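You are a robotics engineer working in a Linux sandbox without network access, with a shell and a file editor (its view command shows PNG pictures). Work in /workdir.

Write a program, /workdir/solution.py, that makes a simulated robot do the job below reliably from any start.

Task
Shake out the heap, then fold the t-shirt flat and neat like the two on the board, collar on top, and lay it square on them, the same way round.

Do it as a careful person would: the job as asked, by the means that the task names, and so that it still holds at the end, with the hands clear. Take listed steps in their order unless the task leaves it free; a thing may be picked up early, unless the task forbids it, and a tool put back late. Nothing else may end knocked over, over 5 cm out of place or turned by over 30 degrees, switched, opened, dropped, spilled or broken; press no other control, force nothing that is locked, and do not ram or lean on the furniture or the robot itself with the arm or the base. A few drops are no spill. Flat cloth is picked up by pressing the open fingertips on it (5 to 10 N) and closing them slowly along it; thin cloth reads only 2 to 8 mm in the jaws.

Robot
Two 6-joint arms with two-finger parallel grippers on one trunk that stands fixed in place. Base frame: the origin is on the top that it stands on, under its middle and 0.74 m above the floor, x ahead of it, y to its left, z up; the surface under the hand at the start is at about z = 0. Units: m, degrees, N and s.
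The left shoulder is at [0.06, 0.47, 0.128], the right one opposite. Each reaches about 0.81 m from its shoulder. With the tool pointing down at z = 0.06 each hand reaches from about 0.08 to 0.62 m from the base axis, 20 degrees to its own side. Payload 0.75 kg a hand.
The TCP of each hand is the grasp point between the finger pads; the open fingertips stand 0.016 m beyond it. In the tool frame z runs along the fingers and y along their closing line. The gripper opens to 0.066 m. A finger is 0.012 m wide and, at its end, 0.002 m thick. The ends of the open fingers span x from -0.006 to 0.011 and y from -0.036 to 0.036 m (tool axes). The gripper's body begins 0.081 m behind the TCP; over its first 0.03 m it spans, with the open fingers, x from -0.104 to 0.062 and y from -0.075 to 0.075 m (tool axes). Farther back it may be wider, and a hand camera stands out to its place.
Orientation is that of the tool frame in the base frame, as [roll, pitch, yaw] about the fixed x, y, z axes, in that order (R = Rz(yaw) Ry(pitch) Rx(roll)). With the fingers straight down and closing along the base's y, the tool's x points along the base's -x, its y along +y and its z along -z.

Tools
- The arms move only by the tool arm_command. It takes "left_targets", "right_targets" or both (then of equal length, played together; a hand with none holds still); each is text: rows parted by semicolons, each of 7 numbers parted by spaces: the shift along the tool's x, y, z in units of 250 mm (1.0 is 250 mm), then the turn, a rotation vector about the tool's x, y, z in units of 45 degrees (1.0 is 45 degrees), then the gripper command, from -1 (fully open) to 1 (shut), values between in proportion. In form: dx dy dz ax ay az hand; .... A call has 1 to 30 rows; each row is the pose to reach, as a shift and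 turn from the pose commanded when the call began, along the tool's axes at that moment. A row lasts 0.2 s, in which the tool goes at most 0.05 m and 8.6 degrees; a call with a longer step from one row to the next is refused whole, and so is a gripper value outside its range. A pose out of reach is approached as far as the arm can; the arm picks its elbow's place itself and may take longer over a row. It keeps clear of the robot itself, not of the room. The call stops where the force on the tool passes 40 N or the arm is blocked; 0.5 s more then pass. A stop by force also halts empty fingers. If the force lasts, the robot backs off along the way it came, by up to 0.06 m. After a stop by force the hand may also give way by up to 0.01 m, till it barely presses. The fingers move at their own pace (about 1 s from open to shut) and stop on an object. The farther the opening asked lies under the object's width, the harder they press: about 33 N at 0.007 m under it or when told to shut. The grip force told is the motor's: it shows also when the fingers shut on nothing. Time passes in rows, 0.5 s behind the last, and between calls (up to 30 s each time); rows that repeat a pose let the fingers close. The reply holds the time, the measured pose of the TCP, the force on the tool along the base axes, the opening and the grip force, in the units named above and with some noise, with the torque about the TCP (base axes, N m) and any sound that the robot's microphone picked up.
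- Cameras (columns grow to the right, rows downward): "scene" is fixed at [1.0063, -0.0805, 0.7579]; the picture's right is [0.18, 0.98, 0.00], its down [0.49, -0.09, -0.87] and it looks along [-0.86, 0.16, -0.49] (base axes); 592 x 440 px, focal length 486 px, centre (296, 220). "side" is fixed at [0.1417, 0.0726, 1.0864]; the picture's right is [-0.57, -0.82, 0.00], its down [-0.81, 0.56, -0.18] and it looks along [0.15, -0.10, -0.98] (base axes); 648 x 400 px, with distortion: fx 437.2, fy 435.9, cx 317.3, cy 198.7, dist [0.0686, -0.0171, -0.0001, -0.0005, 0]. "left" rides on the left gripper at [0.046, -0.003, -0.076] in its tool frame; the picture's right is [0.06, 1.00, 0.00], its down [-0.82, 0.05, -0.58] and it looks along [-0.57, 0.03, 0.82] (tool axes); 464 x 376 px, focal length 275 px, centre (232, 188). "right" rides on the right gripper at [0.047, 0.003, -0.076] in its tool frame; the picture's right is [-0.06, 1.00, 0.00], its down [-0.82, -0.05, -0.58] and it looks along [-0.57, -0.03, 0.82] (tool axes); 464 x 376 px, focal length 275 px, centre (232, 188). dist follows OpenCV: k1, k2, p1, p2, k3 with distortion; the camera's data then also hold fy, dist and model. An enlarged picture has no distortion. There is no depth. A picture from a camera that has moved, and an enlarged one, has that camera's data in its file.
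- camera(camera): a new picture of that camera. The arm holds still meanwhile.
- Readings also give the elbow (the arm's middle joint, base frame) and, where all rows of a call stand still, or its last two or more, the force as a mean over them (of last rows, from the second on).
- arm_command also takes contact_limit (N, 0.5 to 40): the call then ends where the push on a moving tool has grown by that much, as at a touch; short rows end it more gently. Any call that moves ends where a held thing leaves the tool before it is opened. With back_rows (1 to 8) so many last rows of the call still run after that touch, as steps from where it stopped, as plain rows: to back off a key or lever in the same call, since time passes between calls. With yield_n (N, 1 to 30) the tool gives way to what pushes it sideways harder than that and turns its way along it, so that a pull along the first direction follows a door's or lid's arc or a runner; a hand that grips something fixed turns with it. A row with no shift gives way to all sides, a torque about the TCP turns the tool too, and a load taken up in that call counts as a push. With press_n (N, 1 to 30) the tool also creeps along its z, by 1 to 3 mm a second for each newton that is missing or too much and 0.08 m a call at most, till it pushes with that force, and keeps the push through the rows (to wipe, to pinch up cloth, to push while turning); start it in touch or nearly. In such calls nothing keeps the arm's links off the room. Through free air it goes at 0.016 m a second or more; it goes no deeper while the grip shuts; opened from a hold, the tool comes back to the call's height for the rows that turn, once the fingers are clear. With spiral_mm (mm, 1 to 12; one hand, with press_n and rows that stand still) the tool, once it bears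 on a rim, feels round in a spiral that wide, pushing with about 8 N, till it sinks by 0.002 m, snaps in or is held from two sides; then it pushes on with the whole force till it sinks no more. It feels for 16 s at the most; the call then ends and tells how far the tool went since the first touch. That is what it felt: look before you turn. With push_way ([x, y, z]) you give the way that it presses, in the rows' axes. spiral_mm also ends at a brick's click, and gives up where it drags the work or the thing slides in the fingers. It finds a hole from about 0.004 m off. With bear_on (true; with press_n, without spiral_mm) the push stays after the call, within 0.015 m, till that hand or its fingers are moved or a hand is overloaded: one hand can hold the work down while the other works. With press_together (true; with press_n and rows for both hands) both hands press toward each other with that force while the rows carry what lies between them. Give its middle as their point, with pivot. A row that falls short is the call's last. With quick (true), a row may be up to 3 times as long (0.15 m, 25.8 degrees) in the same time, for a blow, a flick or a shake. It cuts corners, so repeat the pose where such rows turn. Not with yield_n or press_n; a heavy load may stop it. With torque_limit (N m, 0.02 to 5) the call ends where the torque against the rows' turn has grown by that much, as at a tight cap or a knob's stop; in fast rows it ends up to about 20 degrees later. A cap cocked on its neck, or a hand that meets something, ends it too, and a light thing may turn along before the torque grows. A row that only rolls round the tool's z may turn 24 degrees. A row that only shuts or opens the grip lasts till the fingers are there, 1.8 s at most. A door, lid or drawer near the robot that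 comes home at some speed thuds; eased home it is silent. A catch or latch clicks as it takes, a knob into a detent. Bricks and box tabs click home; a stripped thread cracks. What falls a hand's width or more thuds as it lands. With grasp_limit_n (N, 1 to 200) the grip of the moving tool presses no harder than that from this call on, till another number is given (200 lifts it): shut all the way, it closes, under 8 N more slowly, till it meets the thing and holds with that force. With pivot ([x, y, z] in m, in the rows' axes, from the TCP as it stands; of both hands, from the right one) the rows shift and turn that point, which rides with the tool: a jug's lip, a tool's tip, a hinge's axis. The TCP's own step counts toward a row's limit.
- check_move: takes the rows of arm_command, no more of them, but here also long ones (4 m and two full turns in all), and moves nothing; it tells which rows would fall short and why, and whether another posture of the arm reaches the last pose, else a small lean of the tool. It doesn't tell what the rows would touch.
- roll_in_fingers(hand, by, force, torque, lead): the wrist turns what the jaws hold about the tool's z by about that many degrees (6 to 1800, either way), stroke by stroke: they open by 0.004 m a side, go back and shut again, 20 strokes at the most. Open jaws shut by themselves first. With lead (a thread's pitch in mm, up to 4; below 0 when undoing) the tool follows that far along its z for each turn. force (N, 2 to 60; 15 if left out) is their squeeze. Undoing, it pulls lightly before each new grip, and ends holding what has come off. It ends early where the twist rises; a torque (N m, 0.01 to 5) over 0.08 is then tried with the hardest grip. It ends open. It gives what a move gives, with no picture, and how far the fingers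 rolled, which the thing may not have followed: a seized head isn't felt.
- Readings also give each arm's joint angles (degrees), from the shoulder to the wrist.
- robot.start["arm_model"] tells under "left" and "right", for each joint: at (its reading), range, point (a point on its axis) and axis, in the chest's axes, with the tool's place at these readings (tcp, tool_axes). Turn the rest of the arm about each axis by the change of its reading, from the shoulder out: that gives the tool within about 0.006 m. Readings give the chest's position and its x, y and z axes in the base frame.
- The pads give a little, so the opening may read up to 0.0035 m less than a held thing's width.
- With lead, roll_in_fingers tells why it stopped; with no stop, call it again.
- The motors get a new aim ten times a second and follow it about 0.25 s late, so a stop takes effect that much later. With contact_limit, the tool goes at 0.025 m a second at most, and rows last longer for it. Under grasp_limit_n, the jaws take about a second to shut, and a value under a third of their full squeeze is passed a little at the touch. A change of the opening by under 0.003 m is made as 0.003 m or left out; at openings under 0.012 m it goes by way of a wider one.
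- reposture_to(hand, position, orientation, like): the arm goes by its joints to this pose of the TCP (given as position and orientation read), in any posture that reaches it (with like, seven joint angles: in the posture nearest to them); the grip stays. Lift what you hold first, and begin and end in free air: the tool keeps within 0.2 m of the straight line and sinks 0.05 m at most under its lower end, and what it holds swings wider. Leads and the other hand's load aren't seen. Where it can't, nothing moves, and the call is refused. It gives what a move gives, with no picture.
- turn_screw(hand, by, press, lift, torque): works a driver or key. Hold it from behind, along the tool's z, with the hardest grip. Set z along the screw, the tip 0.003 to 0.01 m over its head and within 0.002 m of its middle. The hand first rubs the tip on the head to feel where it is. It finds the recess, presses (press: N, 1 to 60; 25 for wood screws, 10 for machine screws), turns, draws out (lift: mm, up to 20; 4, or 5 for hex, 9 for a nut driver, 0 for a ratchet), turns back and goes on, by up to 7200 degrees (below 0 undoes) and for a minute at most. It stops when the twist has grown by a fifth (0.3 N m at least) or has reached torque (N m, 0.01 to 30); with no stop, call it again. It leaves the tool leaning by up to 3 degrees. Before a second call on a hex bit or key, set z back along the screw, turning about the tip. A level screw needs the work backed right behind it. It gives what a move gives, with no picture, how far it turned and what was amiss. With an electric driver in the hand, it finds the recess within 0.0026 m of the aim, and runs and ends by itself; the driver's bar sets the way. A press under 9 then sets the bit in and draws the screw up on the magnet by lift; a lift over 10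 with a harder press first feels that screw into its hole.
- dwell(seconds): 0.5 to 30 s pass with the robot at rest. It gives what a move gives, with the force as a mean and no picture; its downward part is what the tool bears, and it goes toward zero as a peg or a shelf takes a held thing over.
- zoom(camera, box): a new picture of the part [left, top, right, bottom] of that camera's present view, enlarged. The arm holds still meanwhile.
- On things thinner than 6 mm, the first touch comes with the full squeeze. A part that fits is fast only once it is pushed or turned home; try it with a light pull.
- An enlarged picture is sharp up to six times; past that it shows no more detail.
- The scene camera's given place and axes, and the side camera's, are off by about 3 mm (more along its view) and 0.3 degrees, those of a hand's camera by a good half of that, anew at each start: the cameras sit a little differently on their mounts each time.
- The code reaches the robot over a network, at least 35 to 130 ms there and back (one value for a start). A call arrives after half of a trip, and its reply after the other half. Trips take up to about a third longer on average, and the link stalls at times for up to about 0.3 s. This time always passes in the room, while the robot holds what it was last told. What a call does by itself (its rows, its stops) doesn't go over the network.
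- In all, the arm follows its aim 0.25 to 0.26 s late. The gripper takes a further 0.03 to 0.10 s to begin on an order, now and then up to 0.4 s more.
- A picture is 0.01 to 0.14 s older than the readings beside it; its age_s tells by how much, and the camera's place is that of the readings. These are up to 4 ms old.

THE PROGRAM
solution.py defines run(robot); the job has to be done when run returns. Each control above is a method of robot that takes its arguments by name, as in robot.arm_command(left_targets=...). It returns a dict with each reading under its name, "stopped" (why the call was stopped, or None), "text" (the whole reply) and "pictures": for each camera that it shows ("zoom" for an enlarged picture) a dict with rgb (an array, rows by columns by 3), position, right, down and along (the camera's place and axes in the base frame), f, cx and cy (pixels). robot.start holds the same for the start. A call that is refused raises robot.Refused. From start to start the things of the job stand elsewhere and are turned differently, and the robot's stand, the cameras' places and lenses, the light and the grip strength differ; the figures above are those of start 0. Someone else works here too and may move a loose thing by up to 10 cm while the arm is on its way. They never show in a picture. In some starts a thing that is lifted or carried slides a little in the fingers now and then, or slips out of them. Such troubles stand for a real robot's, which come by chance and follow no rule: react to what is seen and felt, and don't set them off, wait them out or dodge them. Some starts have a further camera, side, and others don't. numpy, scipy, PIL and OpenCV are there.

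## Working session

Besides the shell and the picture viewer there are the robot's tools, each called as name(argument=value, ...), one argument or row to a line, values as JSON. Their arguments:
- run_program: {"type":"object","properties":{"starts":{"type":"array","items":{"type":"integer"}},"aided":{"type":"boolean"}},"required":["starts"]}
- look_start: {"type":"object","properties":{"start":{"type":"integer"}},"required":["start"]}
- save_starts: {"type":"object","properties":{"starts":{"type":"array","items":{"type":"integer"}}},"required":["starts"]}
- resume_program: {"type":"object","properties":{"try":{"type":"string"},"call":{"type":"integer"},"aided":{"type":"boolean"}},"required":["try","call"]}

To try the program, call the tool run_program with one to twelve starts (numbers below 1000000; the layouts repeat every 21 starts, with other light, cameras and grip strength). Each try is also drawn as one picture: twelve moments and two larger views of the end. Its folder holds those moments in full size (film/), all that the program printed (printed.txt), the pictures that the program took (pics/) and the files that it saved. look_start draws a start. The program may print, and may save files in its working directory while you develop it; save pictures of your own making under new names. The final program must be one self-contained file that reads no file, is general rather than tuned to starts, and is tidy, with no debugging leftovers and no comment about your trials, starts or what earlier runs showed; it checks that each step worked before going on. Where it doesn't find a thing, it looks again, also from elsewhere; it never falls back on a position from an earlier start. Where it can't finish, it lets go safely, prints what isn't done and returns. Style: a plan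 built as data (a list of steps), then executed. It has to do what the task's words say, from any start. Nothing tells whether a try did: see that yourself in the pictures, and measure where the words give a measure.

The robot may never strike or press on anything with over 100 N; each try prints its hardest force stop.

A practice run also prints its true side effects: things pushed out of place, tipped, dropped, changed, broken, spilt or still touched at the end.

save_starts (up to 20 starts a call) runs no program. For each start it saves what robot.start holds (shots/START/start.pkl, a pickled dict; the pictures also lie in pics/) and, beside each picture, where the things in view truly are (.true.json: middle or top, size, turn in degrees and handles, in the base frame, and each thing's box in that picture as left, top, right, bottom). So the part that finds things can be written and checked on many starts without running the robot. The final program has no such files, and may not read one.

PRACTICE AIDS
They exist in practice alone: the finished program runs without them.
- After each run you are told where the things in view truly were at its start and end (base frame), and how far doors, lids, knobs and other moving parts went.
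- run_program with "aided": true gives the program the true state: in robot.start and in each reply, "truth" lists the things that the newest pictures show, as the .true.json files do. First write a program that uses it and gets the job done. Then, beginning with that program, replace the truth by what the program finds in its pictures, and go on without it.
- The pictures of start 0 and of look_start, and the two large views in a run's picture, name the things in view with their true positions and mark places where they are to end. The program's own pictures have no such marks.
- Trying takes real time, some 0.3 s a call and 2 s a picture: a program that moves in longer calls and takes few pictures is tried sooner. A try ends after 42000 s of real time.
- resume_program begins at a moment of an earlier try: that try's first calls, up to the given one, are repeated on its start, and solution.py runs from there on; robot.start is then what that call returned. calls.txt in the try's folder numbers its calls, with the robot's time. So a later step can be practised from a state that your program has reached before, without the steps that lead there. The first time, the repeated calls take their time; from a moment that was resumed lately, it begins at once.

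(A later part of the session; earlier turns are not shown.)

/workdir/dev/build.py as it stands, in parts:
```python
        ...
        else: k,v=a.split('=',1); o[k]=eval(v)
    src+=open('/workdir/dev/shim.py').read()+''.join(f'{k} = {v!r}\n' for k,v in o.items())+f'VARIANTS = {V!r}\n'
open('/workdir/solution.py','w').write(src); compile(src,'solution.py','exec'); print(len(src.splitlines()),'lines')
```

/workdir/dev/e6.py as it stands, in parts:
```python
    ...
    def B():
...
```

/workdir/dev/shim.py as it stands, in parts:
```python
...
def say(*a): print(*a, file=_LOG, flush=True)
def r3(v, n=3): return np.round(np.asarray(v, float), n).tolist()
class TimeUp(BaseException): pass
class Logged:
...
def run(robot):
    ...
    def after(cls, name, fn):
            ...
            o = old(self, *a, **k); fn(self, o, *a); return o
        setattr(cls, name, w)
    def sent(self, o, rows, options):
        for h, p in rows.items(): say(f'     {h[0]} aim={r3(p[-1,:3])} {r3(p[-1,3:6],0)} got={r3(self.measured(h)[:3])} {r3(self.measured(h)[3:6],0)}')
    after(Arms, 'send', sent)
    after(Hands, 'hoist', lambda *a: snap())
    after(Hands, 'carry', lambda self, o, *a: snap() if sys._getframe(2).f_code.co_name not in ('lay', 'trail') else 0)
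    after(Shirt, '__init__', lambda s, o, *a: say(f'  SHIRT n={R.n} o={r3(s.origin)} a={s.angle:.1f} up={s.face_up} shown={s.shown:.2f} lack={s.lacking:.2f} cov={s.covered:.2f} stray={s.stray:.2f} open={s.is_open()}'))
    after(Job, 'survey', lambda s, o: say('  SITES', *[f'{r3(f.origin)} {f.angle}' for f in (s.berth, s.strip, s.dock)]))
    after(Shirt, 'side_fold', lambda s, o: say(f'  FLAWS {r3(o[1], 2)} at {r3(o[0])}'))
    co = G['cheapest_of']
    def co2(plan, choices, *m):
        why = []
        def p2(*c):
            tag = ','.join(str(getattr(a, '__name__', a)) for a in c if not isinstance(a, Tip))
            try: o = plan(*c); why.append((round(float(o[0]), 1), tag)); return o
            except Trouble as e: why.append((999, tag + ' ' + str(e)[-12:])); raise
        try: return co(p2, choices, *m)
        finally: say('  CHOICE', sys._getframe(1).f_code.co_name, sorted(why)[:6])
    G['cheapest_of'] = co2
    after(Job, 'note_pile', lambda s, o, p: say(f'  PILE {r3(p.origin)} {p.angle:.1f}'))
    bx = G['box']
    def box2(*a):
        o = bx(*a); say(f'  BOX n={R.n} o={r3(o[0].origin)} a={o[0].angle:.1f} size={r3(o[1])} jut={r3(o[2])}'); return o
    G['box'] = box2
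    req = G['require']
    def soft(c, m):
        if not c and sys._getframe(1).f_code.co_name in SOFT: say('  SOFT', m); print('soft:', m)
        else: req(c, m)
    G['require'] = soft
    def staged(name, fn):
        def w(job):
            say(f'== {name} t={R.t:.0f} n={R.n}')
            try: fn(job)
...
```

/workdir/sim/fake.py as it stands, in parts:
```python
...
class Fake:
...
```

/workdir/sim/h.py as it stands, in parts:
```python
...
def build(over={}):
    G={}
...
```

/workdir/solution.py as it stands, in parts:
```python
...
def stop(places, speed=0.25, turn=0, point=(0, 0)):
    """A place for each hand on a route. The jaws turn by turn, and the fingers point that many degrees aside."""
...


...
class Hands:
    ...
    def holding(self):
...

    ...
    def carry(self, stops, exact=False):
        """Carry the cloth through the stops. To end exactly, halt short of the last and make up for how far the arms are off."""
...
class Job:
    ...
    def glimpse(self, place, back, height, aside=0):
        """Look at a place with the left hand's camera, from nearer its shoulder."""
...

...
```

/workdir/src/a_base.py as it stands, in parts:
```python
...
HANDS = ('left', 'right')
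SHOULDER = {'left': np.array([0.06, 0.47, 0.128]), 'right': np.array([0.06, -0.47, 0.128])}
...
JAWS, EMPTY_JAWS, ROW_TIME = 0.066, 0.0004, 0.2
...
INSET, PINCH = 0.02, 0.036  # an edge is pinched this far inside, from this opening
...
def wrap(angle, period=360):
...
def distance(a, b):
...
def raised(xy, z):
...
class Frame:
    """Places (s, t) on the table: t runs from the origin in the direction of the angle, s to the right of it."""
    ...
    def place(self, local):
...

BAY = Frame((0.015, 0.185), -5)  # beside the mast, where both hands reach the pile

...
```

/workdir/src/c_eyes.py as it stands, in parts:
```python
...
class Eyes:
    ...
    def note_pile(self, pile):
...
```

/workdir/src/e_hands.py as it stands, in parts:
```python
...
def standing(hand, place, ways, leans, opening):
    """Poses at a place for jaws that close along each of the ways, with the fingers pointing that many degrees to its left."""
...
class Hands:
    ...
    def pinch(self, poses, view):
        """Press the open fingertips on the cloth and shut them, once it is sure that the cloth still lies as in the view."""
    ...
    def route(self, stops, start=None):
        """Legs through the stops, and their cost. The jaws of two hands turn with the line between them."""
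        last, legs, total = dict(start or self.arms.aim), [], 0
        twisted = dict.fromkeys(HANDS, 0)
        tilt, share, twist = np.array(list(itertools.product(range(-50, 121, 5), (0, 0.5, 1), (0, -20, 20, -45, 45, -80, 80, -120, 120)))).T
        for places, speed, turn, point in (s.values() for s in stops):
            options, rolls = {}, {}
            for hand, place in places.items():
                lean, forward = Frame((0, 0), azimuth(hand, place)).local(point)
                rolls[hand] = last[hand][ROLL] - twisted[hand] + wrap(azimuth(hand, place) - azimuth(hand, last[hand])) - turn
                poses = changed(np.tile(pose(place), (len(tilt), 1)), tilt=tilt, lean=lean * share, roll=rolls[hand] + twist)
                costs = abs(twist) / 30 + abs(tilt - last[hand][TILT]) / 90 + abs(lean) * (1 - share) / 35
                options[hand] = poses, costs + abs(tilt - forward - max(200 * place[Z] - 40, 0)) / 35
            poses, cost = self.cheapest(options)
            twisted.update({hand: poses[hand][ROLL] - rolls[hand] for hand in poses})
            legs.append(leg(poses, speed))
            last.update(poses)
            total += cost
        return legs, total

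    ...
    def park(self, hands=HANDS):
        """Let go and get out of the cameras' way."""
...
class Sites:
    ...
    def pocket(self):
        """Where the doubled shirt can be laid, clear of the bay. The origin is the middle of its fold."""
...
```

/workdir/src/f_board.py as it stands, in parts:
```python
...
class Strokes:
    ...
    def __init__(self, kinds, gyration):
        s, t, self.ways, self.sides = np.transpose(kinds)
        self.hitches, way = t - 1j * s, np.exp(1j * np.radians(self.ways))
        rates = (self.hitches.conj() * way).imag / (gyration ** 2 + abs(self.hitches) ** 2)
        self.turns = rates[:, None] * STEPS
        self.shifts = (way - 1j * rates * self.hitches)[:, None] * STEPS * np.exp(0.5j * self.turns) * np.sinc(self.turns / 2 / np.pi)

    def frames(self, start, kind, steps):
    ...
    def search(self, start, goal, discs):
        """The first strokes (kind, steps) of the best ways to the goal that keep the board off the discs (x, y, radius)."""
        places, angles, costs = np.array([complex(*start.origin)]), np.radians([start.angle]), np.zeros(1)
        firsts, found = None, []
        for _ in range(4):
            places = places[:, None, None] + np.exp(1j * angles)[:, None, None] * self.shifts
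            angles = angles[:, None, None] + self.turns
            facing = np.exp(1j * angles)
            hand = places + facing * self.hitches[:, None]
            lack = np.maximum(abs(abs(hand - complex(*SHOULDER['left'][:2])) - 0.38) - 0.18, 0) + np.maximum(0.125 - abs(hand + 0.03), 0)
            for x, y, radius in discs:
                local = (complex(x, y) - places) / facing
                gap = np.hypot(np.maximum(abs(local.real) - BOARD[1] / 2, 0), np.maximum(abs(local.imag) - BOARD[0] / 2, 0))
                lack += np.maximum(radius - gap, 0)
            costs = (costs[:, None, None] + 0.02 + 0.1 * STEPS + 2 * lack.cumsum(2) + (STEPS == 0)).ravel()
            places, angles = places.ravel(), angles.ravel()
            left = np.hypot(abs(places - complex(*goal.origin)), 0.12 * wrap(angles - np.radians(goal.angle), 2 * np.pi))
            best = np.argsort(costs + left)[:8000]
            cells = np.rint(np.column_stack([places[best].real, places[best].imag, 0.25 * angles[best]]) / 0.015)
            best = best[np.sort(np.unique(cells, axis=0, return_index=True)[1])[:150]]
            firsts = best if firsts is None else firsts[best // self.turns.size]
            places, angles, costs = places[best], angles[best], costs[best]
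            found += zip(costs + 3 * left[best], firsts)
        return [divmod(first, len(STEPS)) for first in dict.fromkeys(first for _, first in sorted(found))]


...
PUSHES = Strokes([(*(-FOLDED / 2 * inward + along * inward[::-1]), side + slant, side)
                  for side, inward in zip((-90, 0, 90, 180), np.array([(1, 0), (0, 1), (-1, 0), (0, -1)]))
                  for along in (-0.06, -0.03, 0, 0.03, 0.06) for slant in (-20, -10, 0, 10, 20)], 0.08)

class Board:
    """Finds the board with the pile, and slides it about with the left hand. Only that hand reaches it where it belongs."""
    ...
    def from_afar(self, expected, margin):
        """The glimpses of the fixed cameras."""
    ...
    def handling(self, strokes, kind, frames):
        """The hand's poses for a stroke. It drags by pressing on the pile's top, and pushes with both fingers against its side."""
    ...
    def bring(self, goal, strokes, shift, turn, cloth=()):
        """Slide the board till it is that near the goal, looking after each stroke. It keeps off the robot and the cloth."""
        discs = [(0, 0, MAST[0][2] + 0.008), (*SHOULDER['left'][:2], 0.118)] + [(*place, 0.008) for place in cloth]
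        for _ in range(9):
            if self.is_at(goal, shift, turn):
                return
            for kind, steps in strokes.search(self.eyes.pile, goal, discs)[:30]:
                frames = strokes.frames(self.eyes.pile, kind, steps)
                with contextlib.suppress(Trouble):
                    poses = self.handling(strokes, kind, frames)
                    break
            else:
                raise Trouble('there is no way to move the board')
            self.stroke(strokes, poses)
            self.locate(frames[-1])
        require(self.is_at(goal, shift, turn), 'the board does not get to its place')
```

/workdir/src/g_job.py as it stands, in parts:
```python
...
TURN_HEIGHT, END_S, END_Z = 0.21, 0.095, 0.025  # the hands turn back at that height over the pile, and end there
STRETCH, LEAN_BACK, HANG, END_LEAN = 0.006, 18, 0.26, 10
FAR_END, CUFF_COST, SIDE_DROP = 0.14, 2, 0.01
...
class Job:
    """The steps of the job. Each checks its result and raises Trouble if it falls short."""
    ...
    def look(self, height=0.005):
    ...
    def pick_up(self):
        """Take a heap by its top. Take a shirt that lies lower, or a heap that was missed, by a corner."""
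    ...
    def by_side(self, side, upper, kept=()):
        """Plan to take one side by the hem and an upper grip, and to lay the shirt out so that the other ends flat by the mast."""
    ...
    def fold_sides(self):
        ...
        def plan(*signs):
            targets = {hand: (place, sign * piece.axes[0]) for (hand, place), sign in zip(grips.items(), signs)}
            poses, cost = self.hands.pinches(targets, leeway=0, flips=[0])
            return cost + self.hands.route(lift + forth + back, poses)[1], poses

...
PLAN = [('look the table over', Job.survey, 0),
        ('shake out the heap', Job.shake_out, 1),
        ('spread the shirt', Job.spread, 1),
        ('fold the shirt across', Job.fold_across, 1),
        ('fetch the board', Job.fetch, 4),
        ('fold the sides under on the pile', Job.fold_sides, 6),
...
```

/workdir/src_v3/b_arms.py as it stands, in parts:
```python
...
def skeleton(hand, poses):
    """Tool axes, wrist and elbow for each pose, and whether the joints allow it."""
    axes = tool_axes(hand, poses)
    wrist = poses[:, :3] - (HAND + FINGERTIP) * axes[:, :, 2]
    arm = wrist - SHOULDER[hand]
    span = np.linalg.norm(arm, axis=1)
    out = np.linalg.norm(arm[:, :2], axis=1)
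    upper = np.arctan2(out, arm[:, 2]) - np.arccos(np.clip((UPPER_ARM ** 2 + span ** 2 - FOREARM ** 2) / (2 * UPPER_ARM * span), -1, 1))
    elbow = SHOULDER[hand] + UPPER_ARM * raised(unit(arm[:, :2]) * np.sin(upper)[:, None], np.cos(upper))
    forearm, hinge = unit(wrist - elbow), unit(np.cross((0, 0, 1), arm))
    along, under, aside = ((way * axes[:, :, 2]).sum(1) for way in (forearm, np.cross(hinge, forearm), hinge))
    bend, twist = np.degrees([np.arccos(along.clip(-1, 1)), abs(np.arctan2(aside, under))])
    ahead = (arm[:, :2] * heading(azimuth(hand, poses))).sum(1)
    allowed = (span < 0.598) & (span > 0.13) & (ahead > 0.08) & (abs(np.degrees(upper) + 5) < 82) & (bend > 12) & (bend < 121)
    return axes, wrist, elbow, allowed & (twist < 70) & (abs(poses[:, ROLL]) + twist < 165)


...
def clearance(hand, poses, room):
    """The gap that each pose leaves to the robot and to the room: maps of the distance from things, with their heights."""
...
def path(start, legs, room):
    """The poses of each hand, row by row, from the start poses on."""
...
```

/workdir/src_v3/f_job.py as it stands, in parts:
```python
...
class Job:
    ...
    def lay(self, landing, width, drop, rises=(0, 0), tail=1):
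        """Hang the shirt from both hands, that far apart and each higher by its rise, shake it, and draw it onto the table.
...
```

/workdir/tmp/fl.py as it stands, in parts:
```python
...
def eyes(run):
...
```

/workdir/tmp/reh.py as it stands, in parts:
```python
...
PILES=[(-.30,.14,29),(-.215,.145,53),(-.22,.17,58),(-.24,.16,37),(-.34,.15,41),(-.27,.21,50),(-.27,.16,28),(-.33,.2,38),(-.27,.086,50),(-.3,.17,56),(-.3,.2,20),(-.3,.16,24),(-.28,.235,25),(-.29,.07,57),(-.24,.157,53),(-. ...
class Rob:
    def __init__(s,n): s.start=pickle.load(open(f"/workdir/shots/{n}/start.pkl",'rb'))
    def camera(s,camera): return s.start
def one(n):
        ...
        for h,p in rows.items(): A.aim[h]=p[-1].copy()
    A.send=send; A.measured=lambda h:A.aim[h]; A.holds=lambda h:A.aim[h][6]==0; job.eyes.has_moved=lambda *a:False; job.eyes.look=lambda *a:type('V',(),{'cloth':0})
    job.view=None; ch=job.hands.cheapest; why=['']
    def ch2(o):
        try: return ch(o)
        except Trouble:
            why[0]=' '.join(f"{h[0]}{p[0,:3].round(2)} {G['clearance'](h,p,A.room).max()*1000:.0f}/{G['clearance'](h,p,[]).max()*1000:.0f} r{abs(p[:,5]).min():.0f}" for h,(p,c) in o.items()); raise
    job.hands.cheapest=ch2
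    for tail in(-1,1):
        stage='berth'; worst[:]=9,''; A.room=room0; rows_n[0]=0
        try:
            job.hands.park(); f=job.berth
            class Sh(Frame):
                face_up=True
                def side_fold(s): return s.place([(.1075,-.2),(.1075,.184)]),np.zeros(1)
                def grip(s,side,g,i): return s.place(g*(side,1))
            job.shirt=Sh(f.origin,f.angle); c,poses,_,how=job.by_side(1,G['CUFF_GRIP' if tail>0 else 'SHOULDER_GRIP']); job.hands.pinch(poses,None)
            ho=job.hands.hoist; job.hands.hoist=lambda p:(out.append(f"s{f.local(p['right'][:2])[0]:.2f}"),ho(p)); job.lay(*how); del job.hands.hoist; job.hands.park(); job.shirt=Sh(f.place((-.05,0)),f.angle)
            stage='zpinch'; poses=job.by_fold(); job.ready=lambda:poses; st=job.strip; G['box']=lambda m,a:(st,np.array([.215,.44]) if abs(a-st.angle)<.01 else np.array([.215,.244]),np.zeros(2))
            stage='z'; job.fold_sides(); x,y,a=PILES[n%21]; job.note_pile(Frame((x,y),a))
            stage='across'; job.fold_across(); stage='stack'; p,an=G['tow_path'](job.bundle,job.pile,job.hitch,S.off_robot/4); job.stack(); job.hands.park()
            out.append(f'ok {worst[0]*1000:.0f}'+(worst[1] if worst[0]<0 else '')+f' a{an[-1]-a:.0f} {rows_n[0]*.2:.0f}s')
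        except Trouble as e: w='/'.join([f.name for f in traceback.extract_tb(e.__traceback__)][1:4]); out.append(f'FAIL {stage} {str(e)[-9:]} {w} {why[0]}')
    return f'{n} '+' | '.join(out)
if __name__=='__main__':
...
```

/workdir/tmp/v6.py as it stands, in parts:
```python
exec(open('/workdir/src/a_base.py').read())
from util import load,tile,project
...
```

View /workdir/tmp/o.png

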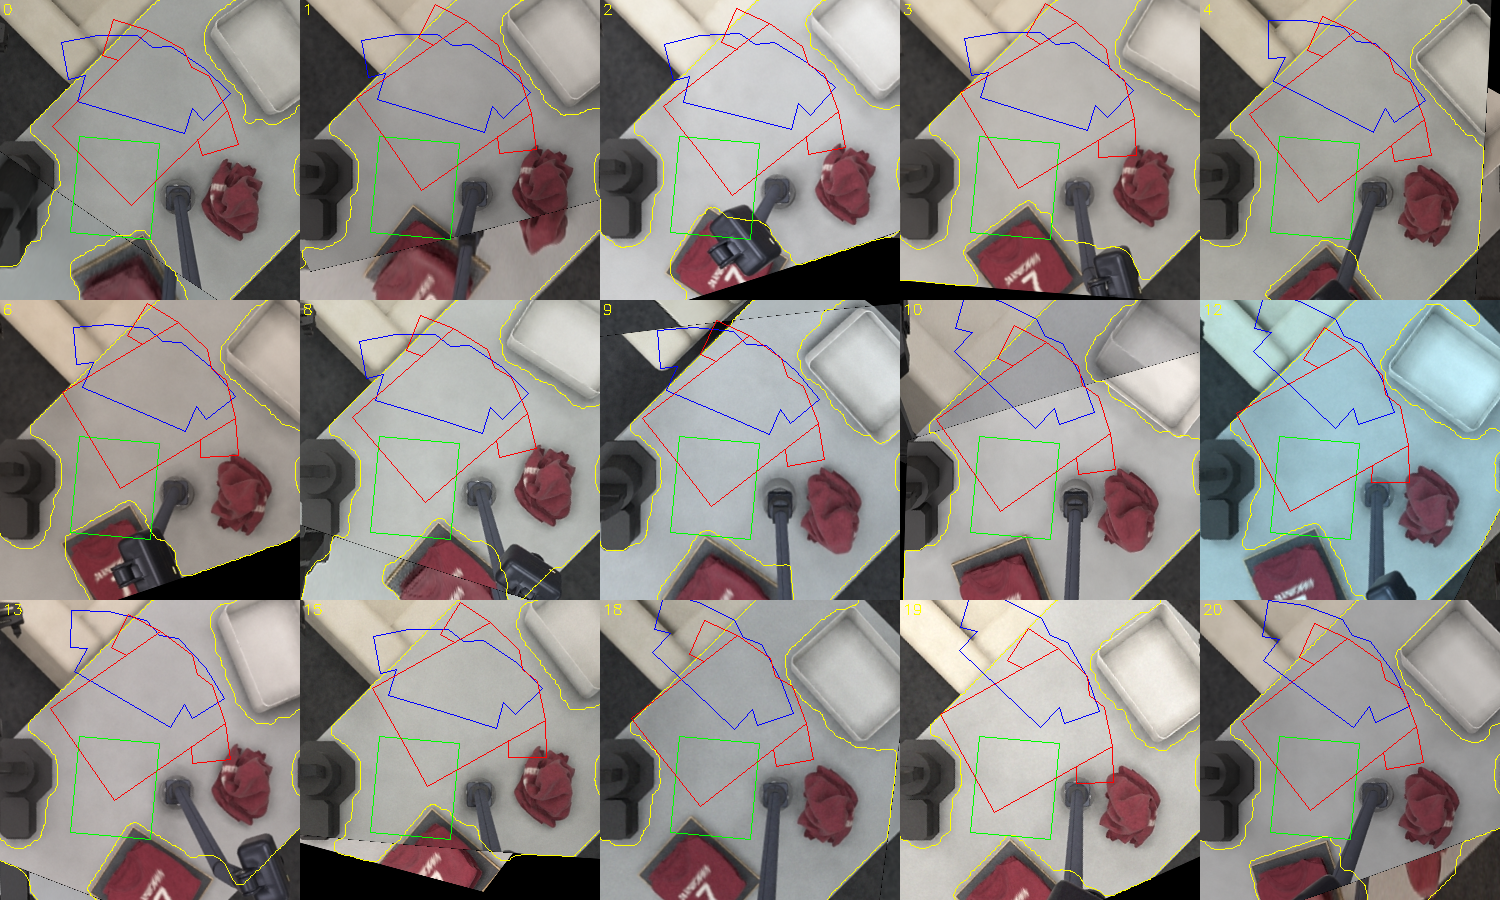

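```bash
cd /workdir/tmp; python - <<'E'
s=open('reh.py').read()
a=s.index("    for tail in(-1,1):"); b=s.index("    return f'{n} '")
s=s[:a]+'''    rg=np.random.RandomState(n); x,y,a=PILES[n%21]; B=job.board; strokes=[0]
    def locate(e,m=0): job.eyes.note_pile(Frame(e.origin+rg.normal(0,.005,2)*NOISE,e.angle+rg.normal(0,2)*NOISE)); strokes[0]+=1; job.hands.park()
    B.locate=locate; B.find=lambda:job.eyes.note_pile(Frame((x,y),a)); job.inspect=lambda:0
    class Sh(Frame):
        face_up=True; lacking=0
        def grip(s,side,g,i): return s.place(g*(side,1))
    G['borders']=lambda v,f,axis,l:np.array([[-.168]*len(l),[.168]*len(l)] if axis==0 else [[-.22]*len(l),[.215]*len(l)])
    def stage(name,fn):
        worst[:]=9,''; rows_n[0]=0; strokes[0]=0
        try: fn(); job.hands.park(); out.append(f'{name} {worst[0]*1000:.0f}'+(worst[1] if worst[0]<0 else '')+(f' x{strokes[0]}' if strokes[0] else ''))
        except Trouble as e:
            w='/'.join([f.name for f in traceback.extract_tb(e.__traceback__)][2:5]); out.append(f'FAIL {name} {str(e)[-9:]} {w} {why[0]}'); A.aim.update({h:G['PARK'][h].copy() for h in HANDS})
    f=job.berth
    def side(grip):
        job.shirt=Sh(f.origin,f.angle); c,poses,_,how=job.by_side(1,G[grip]); job.hands.pinch(poses,None); job.lay(*how)
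    job.hands.park()
    if 'cloth' in MODE:
        stage('S',lambda:side('SHOULDER_GRIP')); stage('C',lambda:side('CUFF_GRIP'))
    job.shirt=Sh(f.origin,f.angle); job.ready=job.by_middle; job.length=.24; job.measure_piece=lambda:0; job.piece=job.pocket
    job.view=type('V',(),{'cloth':G['painted'](job.pocket.place([(-.168,0),(.168,0),(.168,.08),(.212,.055),(.265,.155),(.05,.24),(-.265,.155)]))})
    if 'cloth' in MODE: stage('X',job.fold_across)
    if 'board' in MODE: stage('fetch',job.fetch)
    else: B.home=Frame((x,y),a); job.eyes.note_pile(Frame(G['BAY'].origin+rg.uniform(-.014,.014,2)*NOISE,G['BAY'].angle+rg.uniform(-8,8)*NOISE))
    if 'cloth' in MODE: stage('Z',job.fold_sides)
    if 'board' in MODE: stage('back',job.put_back); out.append(f'{(job.eyes.pile.origin-B.home.origin).round(3)} {job.eyes.pile.angle-B.home.angle:.0f}')
'''+s[b:]
s=s.replace("class Rob:","MODE=os.environ.get('MODE','cloth board'); NOISE=float(os.environ.get('NOISE',1))\nclass Rob:")
open('reh.py','w').write(s)
E
time python reh.py | cut -c1-330
```

```text
0 S 19 | C 20 | X 28 | fetch 4 x3 | Z 10 | back -31l:[bring, stroke][0.1  0.19 0.02][-3 22 99] x3 | [0.008 0.007] 1
1 S -1r:[stage, park][0.47 0.01 0.17][ 25   0 -75] | C 20 | X 27 | fetch 4 x3 | Z -0l:[stage, park][-0.11  0.09  0.17][-5  0 73] | back -31l:[bring, stroke][0.07 0.16 0.02][ -2  22 -84] x3 | [-0.005  0.002] -0
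2 S 9 | C 13 | X 25 | fetch 4 x2 | Z -4r:[fold_sides, pinch][ 0.38 -0.03  0.15][ 0  0 68] | FAIL back the board bring  | [ 0.01 -0.04] -10
3 S 17 | C 17 | X 25 | fetch 4 x3 | Z -4r:[fold_sides, pinch][ 0.38 -0.03  0.15][ 0  0 71] | back -31l:[bring, stroke][0.09 0.16 0.02][ -4  22 -80] x2 | [0.018 0.002] -3
4 S 13 | C 25 | X -1r:[stage, park][0.18 0.03 0.17][-5 18 12] | fetch 4 x4 | Z 1 | back -31l:[bring, stroke][0.07 0.2  0.02][-1 22 94] x2 | [ 0.017 -0.009] -1
5 S 12 | C 22 | X 7 | fetch 4 x3 | FAIL Z the shirt cheapest_of/require l[0.25 0.14 0.  ] 40/40 r12 r[0.37 0.03 0.  ] -6/11 r102 | back -31l:[bring, stroke][0.09 0.16 0.02][ -3  22 -81] x6 | [-0.007  0.014] -7
6 S 0 | C 22 | X 27 | fetch 4 x2 | Z -1l:[stage, park][-0.1   0.09  0.11][-5  0 67] | back -31l:[bring, stroke][0.08 0.16 0.02][-2 22 94] x3 | [-0.003  0.022] 4
7 S 23 | C 24 | X -3r:[stage, park][0.18 0.05 0.17][ 0 18  8] | fetch 4 x3 | Z 10 | back -31l:[bring, stroke][0.08 0.16 0.02][-1 22 94] x3 | [-0.001 -0.002] -1
8 S 6 | C 16 | X 21 | fetch 4 x4 | Z 7 | back -31l:[bring, stroke][0.1  0.19 0.02][-2 22 97] x2 | [-0.012 -0.   ] -1
9 S 26 | C 23 | X -3r:[stage, park][0.18 0.05 0.17][ 0 18  9] | fetch 4 x3 | Z -3l:[stage, park][-0.1   0.09  0.17][-5  0 73] | back -31l:[bring, stroke][0.09 0.18 0.02][ -4  22 101] x4 | [-0.006  0.011] -1
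10 S 8 | C 21 | X -2r:[stage, park][0.2  0.13 0.17][20 16 29] | fetch 1 x2 | FAIL Z the shirt cheapest_of/require l[0.25 0.15 0.  ] 40/40 r11 r[0.37 0.04 0.  ] -15/4 r102 | back -31l:[bring, stroke][0.08 0.16 0.02][ -4  22 -80] x3 | [-0.004  0.006] 2
11 S 21 | C 21 | X 12 | fetch 4 x3 | Z 6 | back -31l:[bring, stroke][0.08 0.19 0.02][-1 22 92] x2 | [0.005 0.005] -3
12 S 15 | C 18 | X -4r:[stage, park][0.2  0.13 0.17][20 16 29] | fetch 4 x3 | FAIL Z the shirt cheapest_of/require l[0.25 0.15 0.  ] 40/40 r11 r[0.37 0.05 0.  ] -14/2 r102 | back -31l:[bring, stroke][0.1  0.15 0.02][ -4  22 -78] x2 | [ 0.013 -0.015] -5
13 S 2 | C 24 | X 8 | fetch 4 x3 | FAIL Z the shirt cheapest_of/require l[-0.07  0.3   0.26] 163/169 r6 r[0.09 0.3  0.26] -1/-1 r9 | back -31l:[bring, stroke][0.09 0.21 0.02][ 0 22 91] x2 | [-0.005  0.001] -0
14 S 11 | C 11 | X 26 | fetch 4 x2 | Z 16 | FAIL back the board bring l[-0.09  0.09  0.08] 22/58 r16 r[0.07 0.08 0.08] 23/31 r8 | [ 0.02  -0.034] -0
15 S 4 | C 18 | X 25 | fetch 4 x2 | Z 5 | back -31l:[bring, stroke][0.08 0.22 0.02][-1 22 92] x2 | [-0.002  0.001] -4
16 S 24 | C 23 | X 12 | fetch 4 x3 | FAIL Z the shirt cheapest_of/require l[0.25 0.14 0.  ] 40/40 r10 r[0.36 0.03 0.  ] -0/22 r105 | FAIL back the board bring l[0.25 0.14 0.  ] 40/40 r10 r[0.36 0.03 0.  ] -0/22 r105 | [ 0.055 -0.049] -41
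17 S 2 | C 21 | X 3 | fetch 3 x4 | FAIL Z the shirt cheapest_of/require l[0.25 0.14 0.  ] 40/40 r12 r[0.37 0.03 0.  ] -6/11 r102 | back -31l:[bring, stroke][0.1  0.2  0.02][-3 22 98] x4 | [0.    0.003] -2
18 S 15 | C 15 | X -6r:[stage, park][0.19 0.13 0.17][20 16 30] | fetch 4 x3 | FAIL Z the shirt cheapest_of/require l[0.25 0.16 0.  ] 40/40 r11 r[0.37 0.05 0.  ] -10/2 r102 | FAIL back its place bring/require l[0.25 0.16 0.  ] 40/40 r11 r[0.37 0.05 0.  ] -10/2 r102 | [ 0.037 -0.055] -9
19 S -0r:[stage, park][0.39 0.04 0.17][ 20   0 -61] | C 18 | X 8 | fetch 4 x3 | Z -3r:[fold_sides, pinch][0.37 0.03 0.04][  2  -9 -79] | back -31l:[bring, stroke][0.08 0.19 0.02][ -3  22 -83] x3 | [0.008 0.02 ] -1
20 S 6 | C 25 | X 17 | fetch 4 x2 | Z 0 | back -31l:[bring, stroke][0.01 0.17 0.02][  1  22 -94] x2 | [ 0.006 -0.008] -1
real	0m31.909s
user	1m0.358s
sys	0m1.251s
```

```bash
cd /workdir; python - <<'E'
def sub(f,a,b):
    s=open('src/'+f).read(); assert a in s,(f,a); open('src/'+f,'w').write(s.replace(a,b,1))
sub('b_arms.py','(bend > 12)','(bend > 9)')
sub('e_hands.py','range(-50, 121, 5), (0, 0.5, 1)','range(-48, 121, 3), (0, 0.5, 1)')
sub('a_base.py','(0.015, 0.185)','(0.015, 0.18)')
sub('f_board.py','MAST[0][2] + 0.008','MAST[0][2] + 0.004')
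sub('g_job.py','leeway=0, flips=[0])','leeway=45, flips=[0])')
E
cat > tmp/brd.py <<'E'
import sys,os,time; os.environ['OPENBLAS_NUM_THREADS']='1'; sys.path[:0]=['/workdir/sim']
from h import build
import numpy as np
G=build(); globals().update({k:v for k,v in G.items() if k[0]!='_'})
exec([l for l in open('reh.py') if l.startswith('PILES')][0])
B=Board(None,None,None); discs=[(0,0,.054),(.06,.47,.118)]
for n in map(int,sys.argv[1:]):
    x,y,a=PILES[n]; goal=Frame((x,y),a); cur=BAY; o=[]
    for i in range(6):
        if distance(cur.origin,goal.origin)<.025 and abs(cur.angle-a)<15: break
        for r,(k,st) in enumerate(PUSHES.search(cur,goal,discs)[:30]):
            fr=PUSHES.frames(cur,k,st)
            try: B.handling(PUSHES,k,fr); break
            except Trouble: pass
        h=PUSHES.hitches[k]; cur=fr[-1]; o.append(f'#{r} ({-h.imag:.2f},{h.real:.2f}) {PUSHES.ways[k]:.0f}x{st} ->{cur.origin.round(2)}{cur.angle:.0f}')
    print(n,PILES[n],' | '.join(o))
E
cd tmp; python brd.py 2 14 16 18 5
```

```text
2 (-0.22, 0.17, 58) #0 (-0.00,0.12) 160x8 ->[-0.14  0.19]13 | #0 (-0.06,0.12) 160x6 ->[-0.2   0.13]40 | #29 (0.11,-0.06) 70x3 ->[-0.22  0.19]37 | #1 (-0.11,-0.06) -100x4 ->[-0.16  0.16]53 | #0 (0.11,0.06) 110x3 ->[-0.22  0.17]57
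14 (-0.24, 0.157, 53) #0 (0.03,0.12) 160x10 ->[-0.18  0.24]2 | #0 (-0.06,0.12) 160x8 ->[-0.27  0.18]38 | #0 (-0.11,-0.06) -110x3 ->[-0.24  0.16]53
16 (-0.27, 0.22, 73) #0 (-0.00,0.12) 160x10 ->[-0.17  0.18]17 | #2 (-0.03,0.12) 160x3 ->[-0.22  0.16]28 | #29 (0.06,-0.12) -10x5 ->[-0.17  0.22]47 | #0 (0.11,0.06) 70x6 ->[-0.25  0.25]76 | #0 (0.06,0.12) 170x2 ->[-0.27  0.22]73
18 (-0.255, 0.23, 48) #0 (0.03,0.12) 160x6 ->[-0.1   0.22]-1 | #0 (-0.03,0.12) 160x6 ->[-0.2  0.2]21 | #1 (-0.03,0.12) 190x1 ->[-0.21  0.18]21 | #6 (-0.06,0.12) 160x1 ->[-0.22  0.18]26 | #4 (0.11,0.03) 70x4 ->[-0.26  0.23]42
5 (-0.27, 0.21, 50) #0 (0.03,0.12) 180x6 ->[-0.1   0.22]-14 | #0 (-0.06,0.12) 160x10 ->[-0.23  0.17]31 | #14 (-0.11,-0.06) -110x1 ->[-0.22  0.16]36 | #22 (0.03,0.12) 160x1 ->[-0.24  0.16]37 | #4 (0.11,-0.03) 70x1 ->[-0.24  0.17]37 | #2 (-0.11,-0.06) -110x1 ->[-0.23  0.17]42
```

```bash
cd /workdir/tmp; cat > brd2.py <<'E'
import sys,os,time; os.environ['OPENBLAS_NUM_THREADS']='1'; sys.path[:0]=['/workdir/sim']
from h import build
import numpy as np
G=build(); globals().update({k:v for k,v in G.items() if k[0]!='_'})
xs=np.arange(.15,-.46,-.03)
for name,n in (('drag',None),('push',180),('push',215),('push',125),('push',150),('push',-60),('push',45)):
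    print(name,n)
    for y in np.arange(.36,-.04,-.04):
        row=''
        for x in xs[::-1]:
            if n is None: w,l=np.transpose(list(itertools.product(range(0,360,45),(0,-15,15)))); p=standing('left',raised((x,y),.056),w,l,PINCH)
            else: w,l=np.transpose([(n-90*s,(22+m)*s) for s in(1,-1) for m in(0,10,-8)]); p=standing('left',raised((x,y),.022),w,l,JAWS)
            g=clearance('left',p,[]).max(); row+='#' if g<.004 else '+' if g<.015 else '.'
        print(f'{y:5.2f}',row)
E
python brd2.py > b.txt; python - <<'E'
L=open('/workdir/tmp/b.txt').read().split('\n'); B=[L[i:i+11] for i in range(0,77,11)]
for r in range(11): print(' '.join((b[r] if i==0 or r==0 else b[r][6:]).ljust(28 if i==0 else 22) for i,b in enumerate(B)))
print('x from -.45 to .15 step .03')
E
```

```text
drag None                    push 180               push 215               push 125               push 150               push -60               push 45               
 0.36 .................+...  .............+######+  .............########  ..............######.  .............+######+  .............+#######  ...............###### 
 0.32 .....................  ..............+##++..  ...............+###+.  .....................  ................++...  ..............+#####+  +................++.. 
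 0.28 .....................  .....................  .....................  .....................  .....................  .....................  #.................... 
 0.24 .....................  .....................  .....................  .....................  .....................  .....................  ##................... 
 0.20 .....................  .....................  .....................  +....................  .....................  #....................  ##+.................. 
 0.16 .....................  .....................  .....................  #+...................  .....................  #+...................  ###+................. 
 0.12 +....................  .............+.......  .....................  ##+.........+++++....  +.............++.....  ##...................  ####+........+++..... 
 0.08 #+.............+.....  ............####+....  ............+##+.....  ####......+#######...  ##........+######+...  ###...........+.+....  ######.......#####+.. 
 0.04 ##+.........+####+...  #.........#######+...  ...........######....  #####+....########+..  ####......########...  ###+.........######..  #######+.....######.. 
 0.00 ####........#####+...  ##+......+#######+...  +.........########...  ########.+########...  ######+..#########...  ####+.......+######..  #########+..#######.. 
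x from -.45 to .15 step .03
```

```bash
cd /workdir; python - <<'E'
def sub(f,a,b):
    s=open('src/'+f).read(); assert a in s,(f,a); open('src/'+f,'w').write(s.replace(a,b,1))
sub('f_board.py',"""            hand = places + facing * self.hitches[:, None]
            lack = np.maximum(abs(abs(hand - complex(*SHOULDER['left'][:2])) - 0.38) - 0.18, 0) + np.maximum(0.125 - abs(hand + 0.03), 0)
""","""            tips, hand = (places + facing * part[:, None] for part in (self.hitches, self.bodies))
            lack = np.maximum(abs(abs(tips - complex(*SHOULDER['left'][:2])) - 0.38) - 0.18, 0) + np.maximum(0.11 - abs(hand + 0.01), 0)
            lack += np.maximum(0.16 - abs(hand - complex(*SHOULDER['left'][:2])), 0)
""")
sub('f_board.py',"""        rates = (self""","""        self.bodies = self.hitches - 0.07 * np.nan_to_num(np.exp(1j * np.radians(self.sides)))
        rates = (self""")
sub('f_board.py',"2 * lack.cumsum(2)","4 * lack.cumsum(2)")
sub('f_board.py',"0.12 * wrap(angles","0.1 * wrap(angles")
sub('f_board.py',"[:8000]","[:30000]")
sub('f_board.py',"[1])[:150]]","[1])[:600000 // self.turns.size]]")
sub('f_board.py',"(-20, -10, 0, 10, 20)","(-26, -13, 0, 13, 26)")
E
cd tmp; time python brd.py 2 14 16 18 5; MODE=cloth python reh.py | cut -c1-250
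```

```text
2 (-0.22, 0.17, 58) #0 (0.03,0.12) 167x10 ->[-0.17  0.25]-6 | #0 (-0.06,0.12) 154x8 ->[-0.27  0.21]34 | #0 (-0.11,-0.06) -116x5 ->[-0.22  0.17]61
14 (-0.24, 0.157, 53) #0 (0.03,0.12) 167x7 ->[-0.12  0.23]-6 | #0 (-0.03,0.12) 154x10 ->[-0.27  0.18]36 | #0 (-0.11,-0.06) -116x3 ->[-0.24  0.16]52
16 (-0.27, 0.22, 73) #0 (0.03,0.12) 154x7 ->[-0.12  0.22]5 | #0 (-0.03,0.12) 154x8 ->[-0.23  0.18]38 | #7 (0.11,0.00) 64x1 ->[-0.24  0.19]41 | #0 (0.11,0.06) 64x5 ->[-0.29  0.22]68
18 (-0.255, 0.23, 48) #0 (0.03,0.12) 167x8 ->[-0.14  0.23]-6 | #0 (-0.06,0.12) 154x8 ->[-0.23  0.19]34 | #0 (0.11,0.03) 64x3 ->[-0.26  0.23]47
5 (-0.27, 0.21, 50) #0 (-0.00,0.12) 154x10 ->[-0.16  0.18]24 | #0 (-0.03,0.12) 167x4 ->[-0.22  0.14]36 | #5 (0.11,-0.03) 64x3 ->[-0.24  0.19]39 | #0 (0.11,0.06) 77x2 ->[-0.27  0.21]48
0 S 11 | C 20 | X 28 | Z 14
1 S 7 | C 20 | X 27 | Z -1l:[stage, park][-0.11  0.11  0.17][-9  0 48]
2 S 5 | C 13 | X 25 | Z -4r:[fold_sides, pinch][ 0.38 -0.03  0.15][ 0  0 68]
3 S 1 | C 17 | X 27 | Z 18
4 S 13 | C 27 | X 6 | Z 12
5 S -1r:[stage, park][0.41 0.07 0.17][ 27   0 -67] | C 22 | X -1r:[stage, park][0.2  0.12 0.17][18 16 29] | Z -2r:[fold_sides, pinch][0.37 0.03 0.04][ 3  9 71]
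6 S 5 | C 22 | X 25 | Z 7
7 S 17 | C 24 | X 16 | Z -1l:[stage, park][-0.11  0.1   0.17][-3  0 27]
8 S 6 | C 16 | X 21 | Z 3
9 S 17 | C 23 | X 3 | Z -6l:[stage, park][-0.11  0.09  0.11][-9  0 41]
10 S 8 | C 21 | X 2 | Z -6r:[stage, park][0.08 0.07 0.17][ 0  0 45]
11 S 15 | C 21 | X 12 | Z 10
12 S 19 | C 18 | X -0r:[stage, park][0.2  0.13 0.17][21 16 29] | Z -7l:[stage, park][-0.11  0.1   0.17][-9  0 44]
13 S 10 | C 24 | X 5 | Z 15
14 S 6 | C 11 | X 24 | Z 9
15 S 4 | C 18 | X 27 | Z 10
16 S 15 | C 25 | X -0r:[stage, park][0.21 0.13 0.17][21 15 31] | Z -5r:[stage, park][0.06 0.08 0.17][ 3  0 49]
17 S 10 | C 21 | X -1r:[stage, park][0.2  0.12 0.17][18 16 29] | Z -2r:[fold_sides, pinch][0.37 0.03 0.04][ 3  9 71]
18 S 14 | C 13 | X -2r:[stage, park][0.19 0.13 0.17][21 16 30] | Z -6r:[fold_sides, pinch][0.37 0.05 0.04][ 5  8 57]
19 S 4 | C 18 | X 8 | Z 1
20 S 6 | C 25 | X 17 | Z 2
real	0m4.491s
user	0m4.247s
sys	0m0.235s
```

```bash
cd /workdir; sed -i 's/STRETCH, LEAN_BACK, HANG, END_LEAN = 0.006, 18, 0.26, 10/STRETCH, LEAN_BACK, HANG, END_LEAN = 0.006, 18, 0.26, 0/' src/g_job.py; python - <<'E'
s=open('dev/shim.py').read()
s=s.replace("(s.berth, s.strip, s.dock)","(s.berth, s.pocket)")
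s=s.replace("""    after(Shirt, 'side_fold', lambda s, o: say(f'  FLAWS {r3(o[1], 2)} at {r3(o[0])}'))\n""","")
a=s.index("    after(Job, 'note_pile'"); b=s.index("    req = G['require']")
s=s[:a]+'''    def piled(s, o, p):
        T = sorted((t for t in R.last.get('truth') or [] if 'own_corners' not in t and 'tub' not in t['name']), key=lambda t: -t['centre'][2])
        say(f'  PILE n={R.n} {r3(p.origin)} {p.angle:.1f}', *[f"| err {r3((p.origin - t['centre'][:2]) * 1000, 0)} {wrap(p.angle - t['yaw'] - 90):.0f}" for t in T])
    after(Eyes, 'note_pile', piled)
    after(Board, 'handling', lambda s, o, st, k, fr: say(f'  STROKE ({-st.hitches[k].imag:.2f},{st.hitches[k].real:.2f}) {st.ways[k]:.0f}x{len(fr)-1} -> {r3(fr[-1].origin)} {fr[-1].angle:.1f}'))
    bo = G['borders']
    def bo2(v, f, axis, lines):
        o = bo(v, f, axis, lines); say(f'  BORDERS n={R.n} axis={axis} {r3(np.asarray(o)[:, ::max(len(lines) // 3, 1)])}'); return o
    G['borders'] = bo2
    after(Job, 'measure_piece', lambda s, o: say(f'  PIECE {r3(s.piece.origin)} {s.piece.angle:.1f} length={s.length:.3f}'))
    after(Job, 'inspect', lambda s, o: say(f'  JUT {r3(np.percentile(s.jutting, (5, 50, 90, 98)))}'))
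'''+s[b:]
open('dev/shim.py','w').write(s)
E
cat > dev/e7.py <<'E'


HEAP = False
def fetch(self):
    self.look(); Job.fetch(self)
    if HEAP:
        self.pick_up(); h = self.hands.holding()[0]; p = self.eyes.pile.place((0, -0.03)); here = self.arms.aim[h][:2]
        self.hands.carry([stop({h: raised(here, 0.4)}, 0.4), stop({h: raised((0.17, 0), 0.45)}, 0.4), stop({h: raised(p + (0.03, 0), 0.43)}, 0.4), stop({h: raised(p, 0.1)}, 0.2)])
        self.hands.park(); self.board.from_afar(self.eyes.pile, 0.1)
        self.board.locate = lambda e, m=0: (self.board.from_afar(e, 0.1), self.eyes.note_pile(e))
        self.board.bring(Frame(self.eyes.pile.place((0, -0.12)), self.eyes.pile.angle), PUSHES, 0.03, 15)
        self.board.glimpse(self.eyes.pile, 0.1, 0.2, 0.27)
        raise TimeUp()
Job.fetch2 = fetch; fetch.__name__ = 'fetch2'
PLAN[:] = [PLAN[0], ('fetch', fetch, 1), ('back', Job.put_back, 2)]
SETBACKS = 2
E
python dev/build.py dev CAP=30 SNAP=False 1:HEAP=True 3:HEAP=True 4:PUSH_HEIGHT=0.014 13:PUSH_HEIGHT=0.03 20:PUSH_HEIGHT=0.014 8:DRAG_FORCE=5 15:DRAG_FORCE=5; cat dev/e7.py >> solution.py; cd sim; cat whole.py; timeout 300 python - <<'E'
import os; os.chdir('/workdir/tmp')
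import sys; sys.path.insert(0,'/workdir/sim')
from fake import Fake
G={}; exec(open('/workdir/solution.py').read(),G); G['run'](Fake(2,0))
E
grep -E "PILE|STROKE|TROUBLE|Error" ../tmp/log.txt | head -8
```

```text
1404 lines
import sys,os
os.environ['OPENBLAS_NUM_THREADS']='1'
sys.path[:0]=['/workdir/sim','/workdir/tmp']
from fake import Fake
import numpy as np
os.chdir('/workdir/tmp'); G={}; exec(compile(open('/workdir/solution.py').read(),'solution.py','exec'),G)
G['HEAP_TOP']=.035; G['SETBACKS']=3
r=Fake(int(sys.argv[1]),int(sys.argv[2]),None,ghost=2,bend=.008,comp=.12); G['run'](r); print(r.notes,r.score())
variant {}
t=157 n=137 Could not fetch: the board does not get to its place.
t=316 n=272 Could not fetch: the board does not get to its place.
t=474 n=407 Could not fetch: the board does not get to its place.
Not done: fetch, back.
t=477 calls=410 wall=0 min
  PILE n=15 [-0.277, 0.173] 35.9
  STROKE (-0.07,0.00) 345x8 -> [-0.147, 0.188] 13.6
  PILE n=25 [-0.269, 0.172] 36.9
  STROKE (-0.07,-0.09) 0x9 -> [-0.118, 0.212] 16.4
  PILE n=39 [-0.271, 0.172] 36.9
  STROKE (-0.07,-0.09) 0x9 -> [-0.121, 0.211] 16.4
  PILE n=53 [-0.271, 0.171] 36.9
  STROKE (-0.07,-0.09) 0x9 -> [-0.12, 0.211] 16.4
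```

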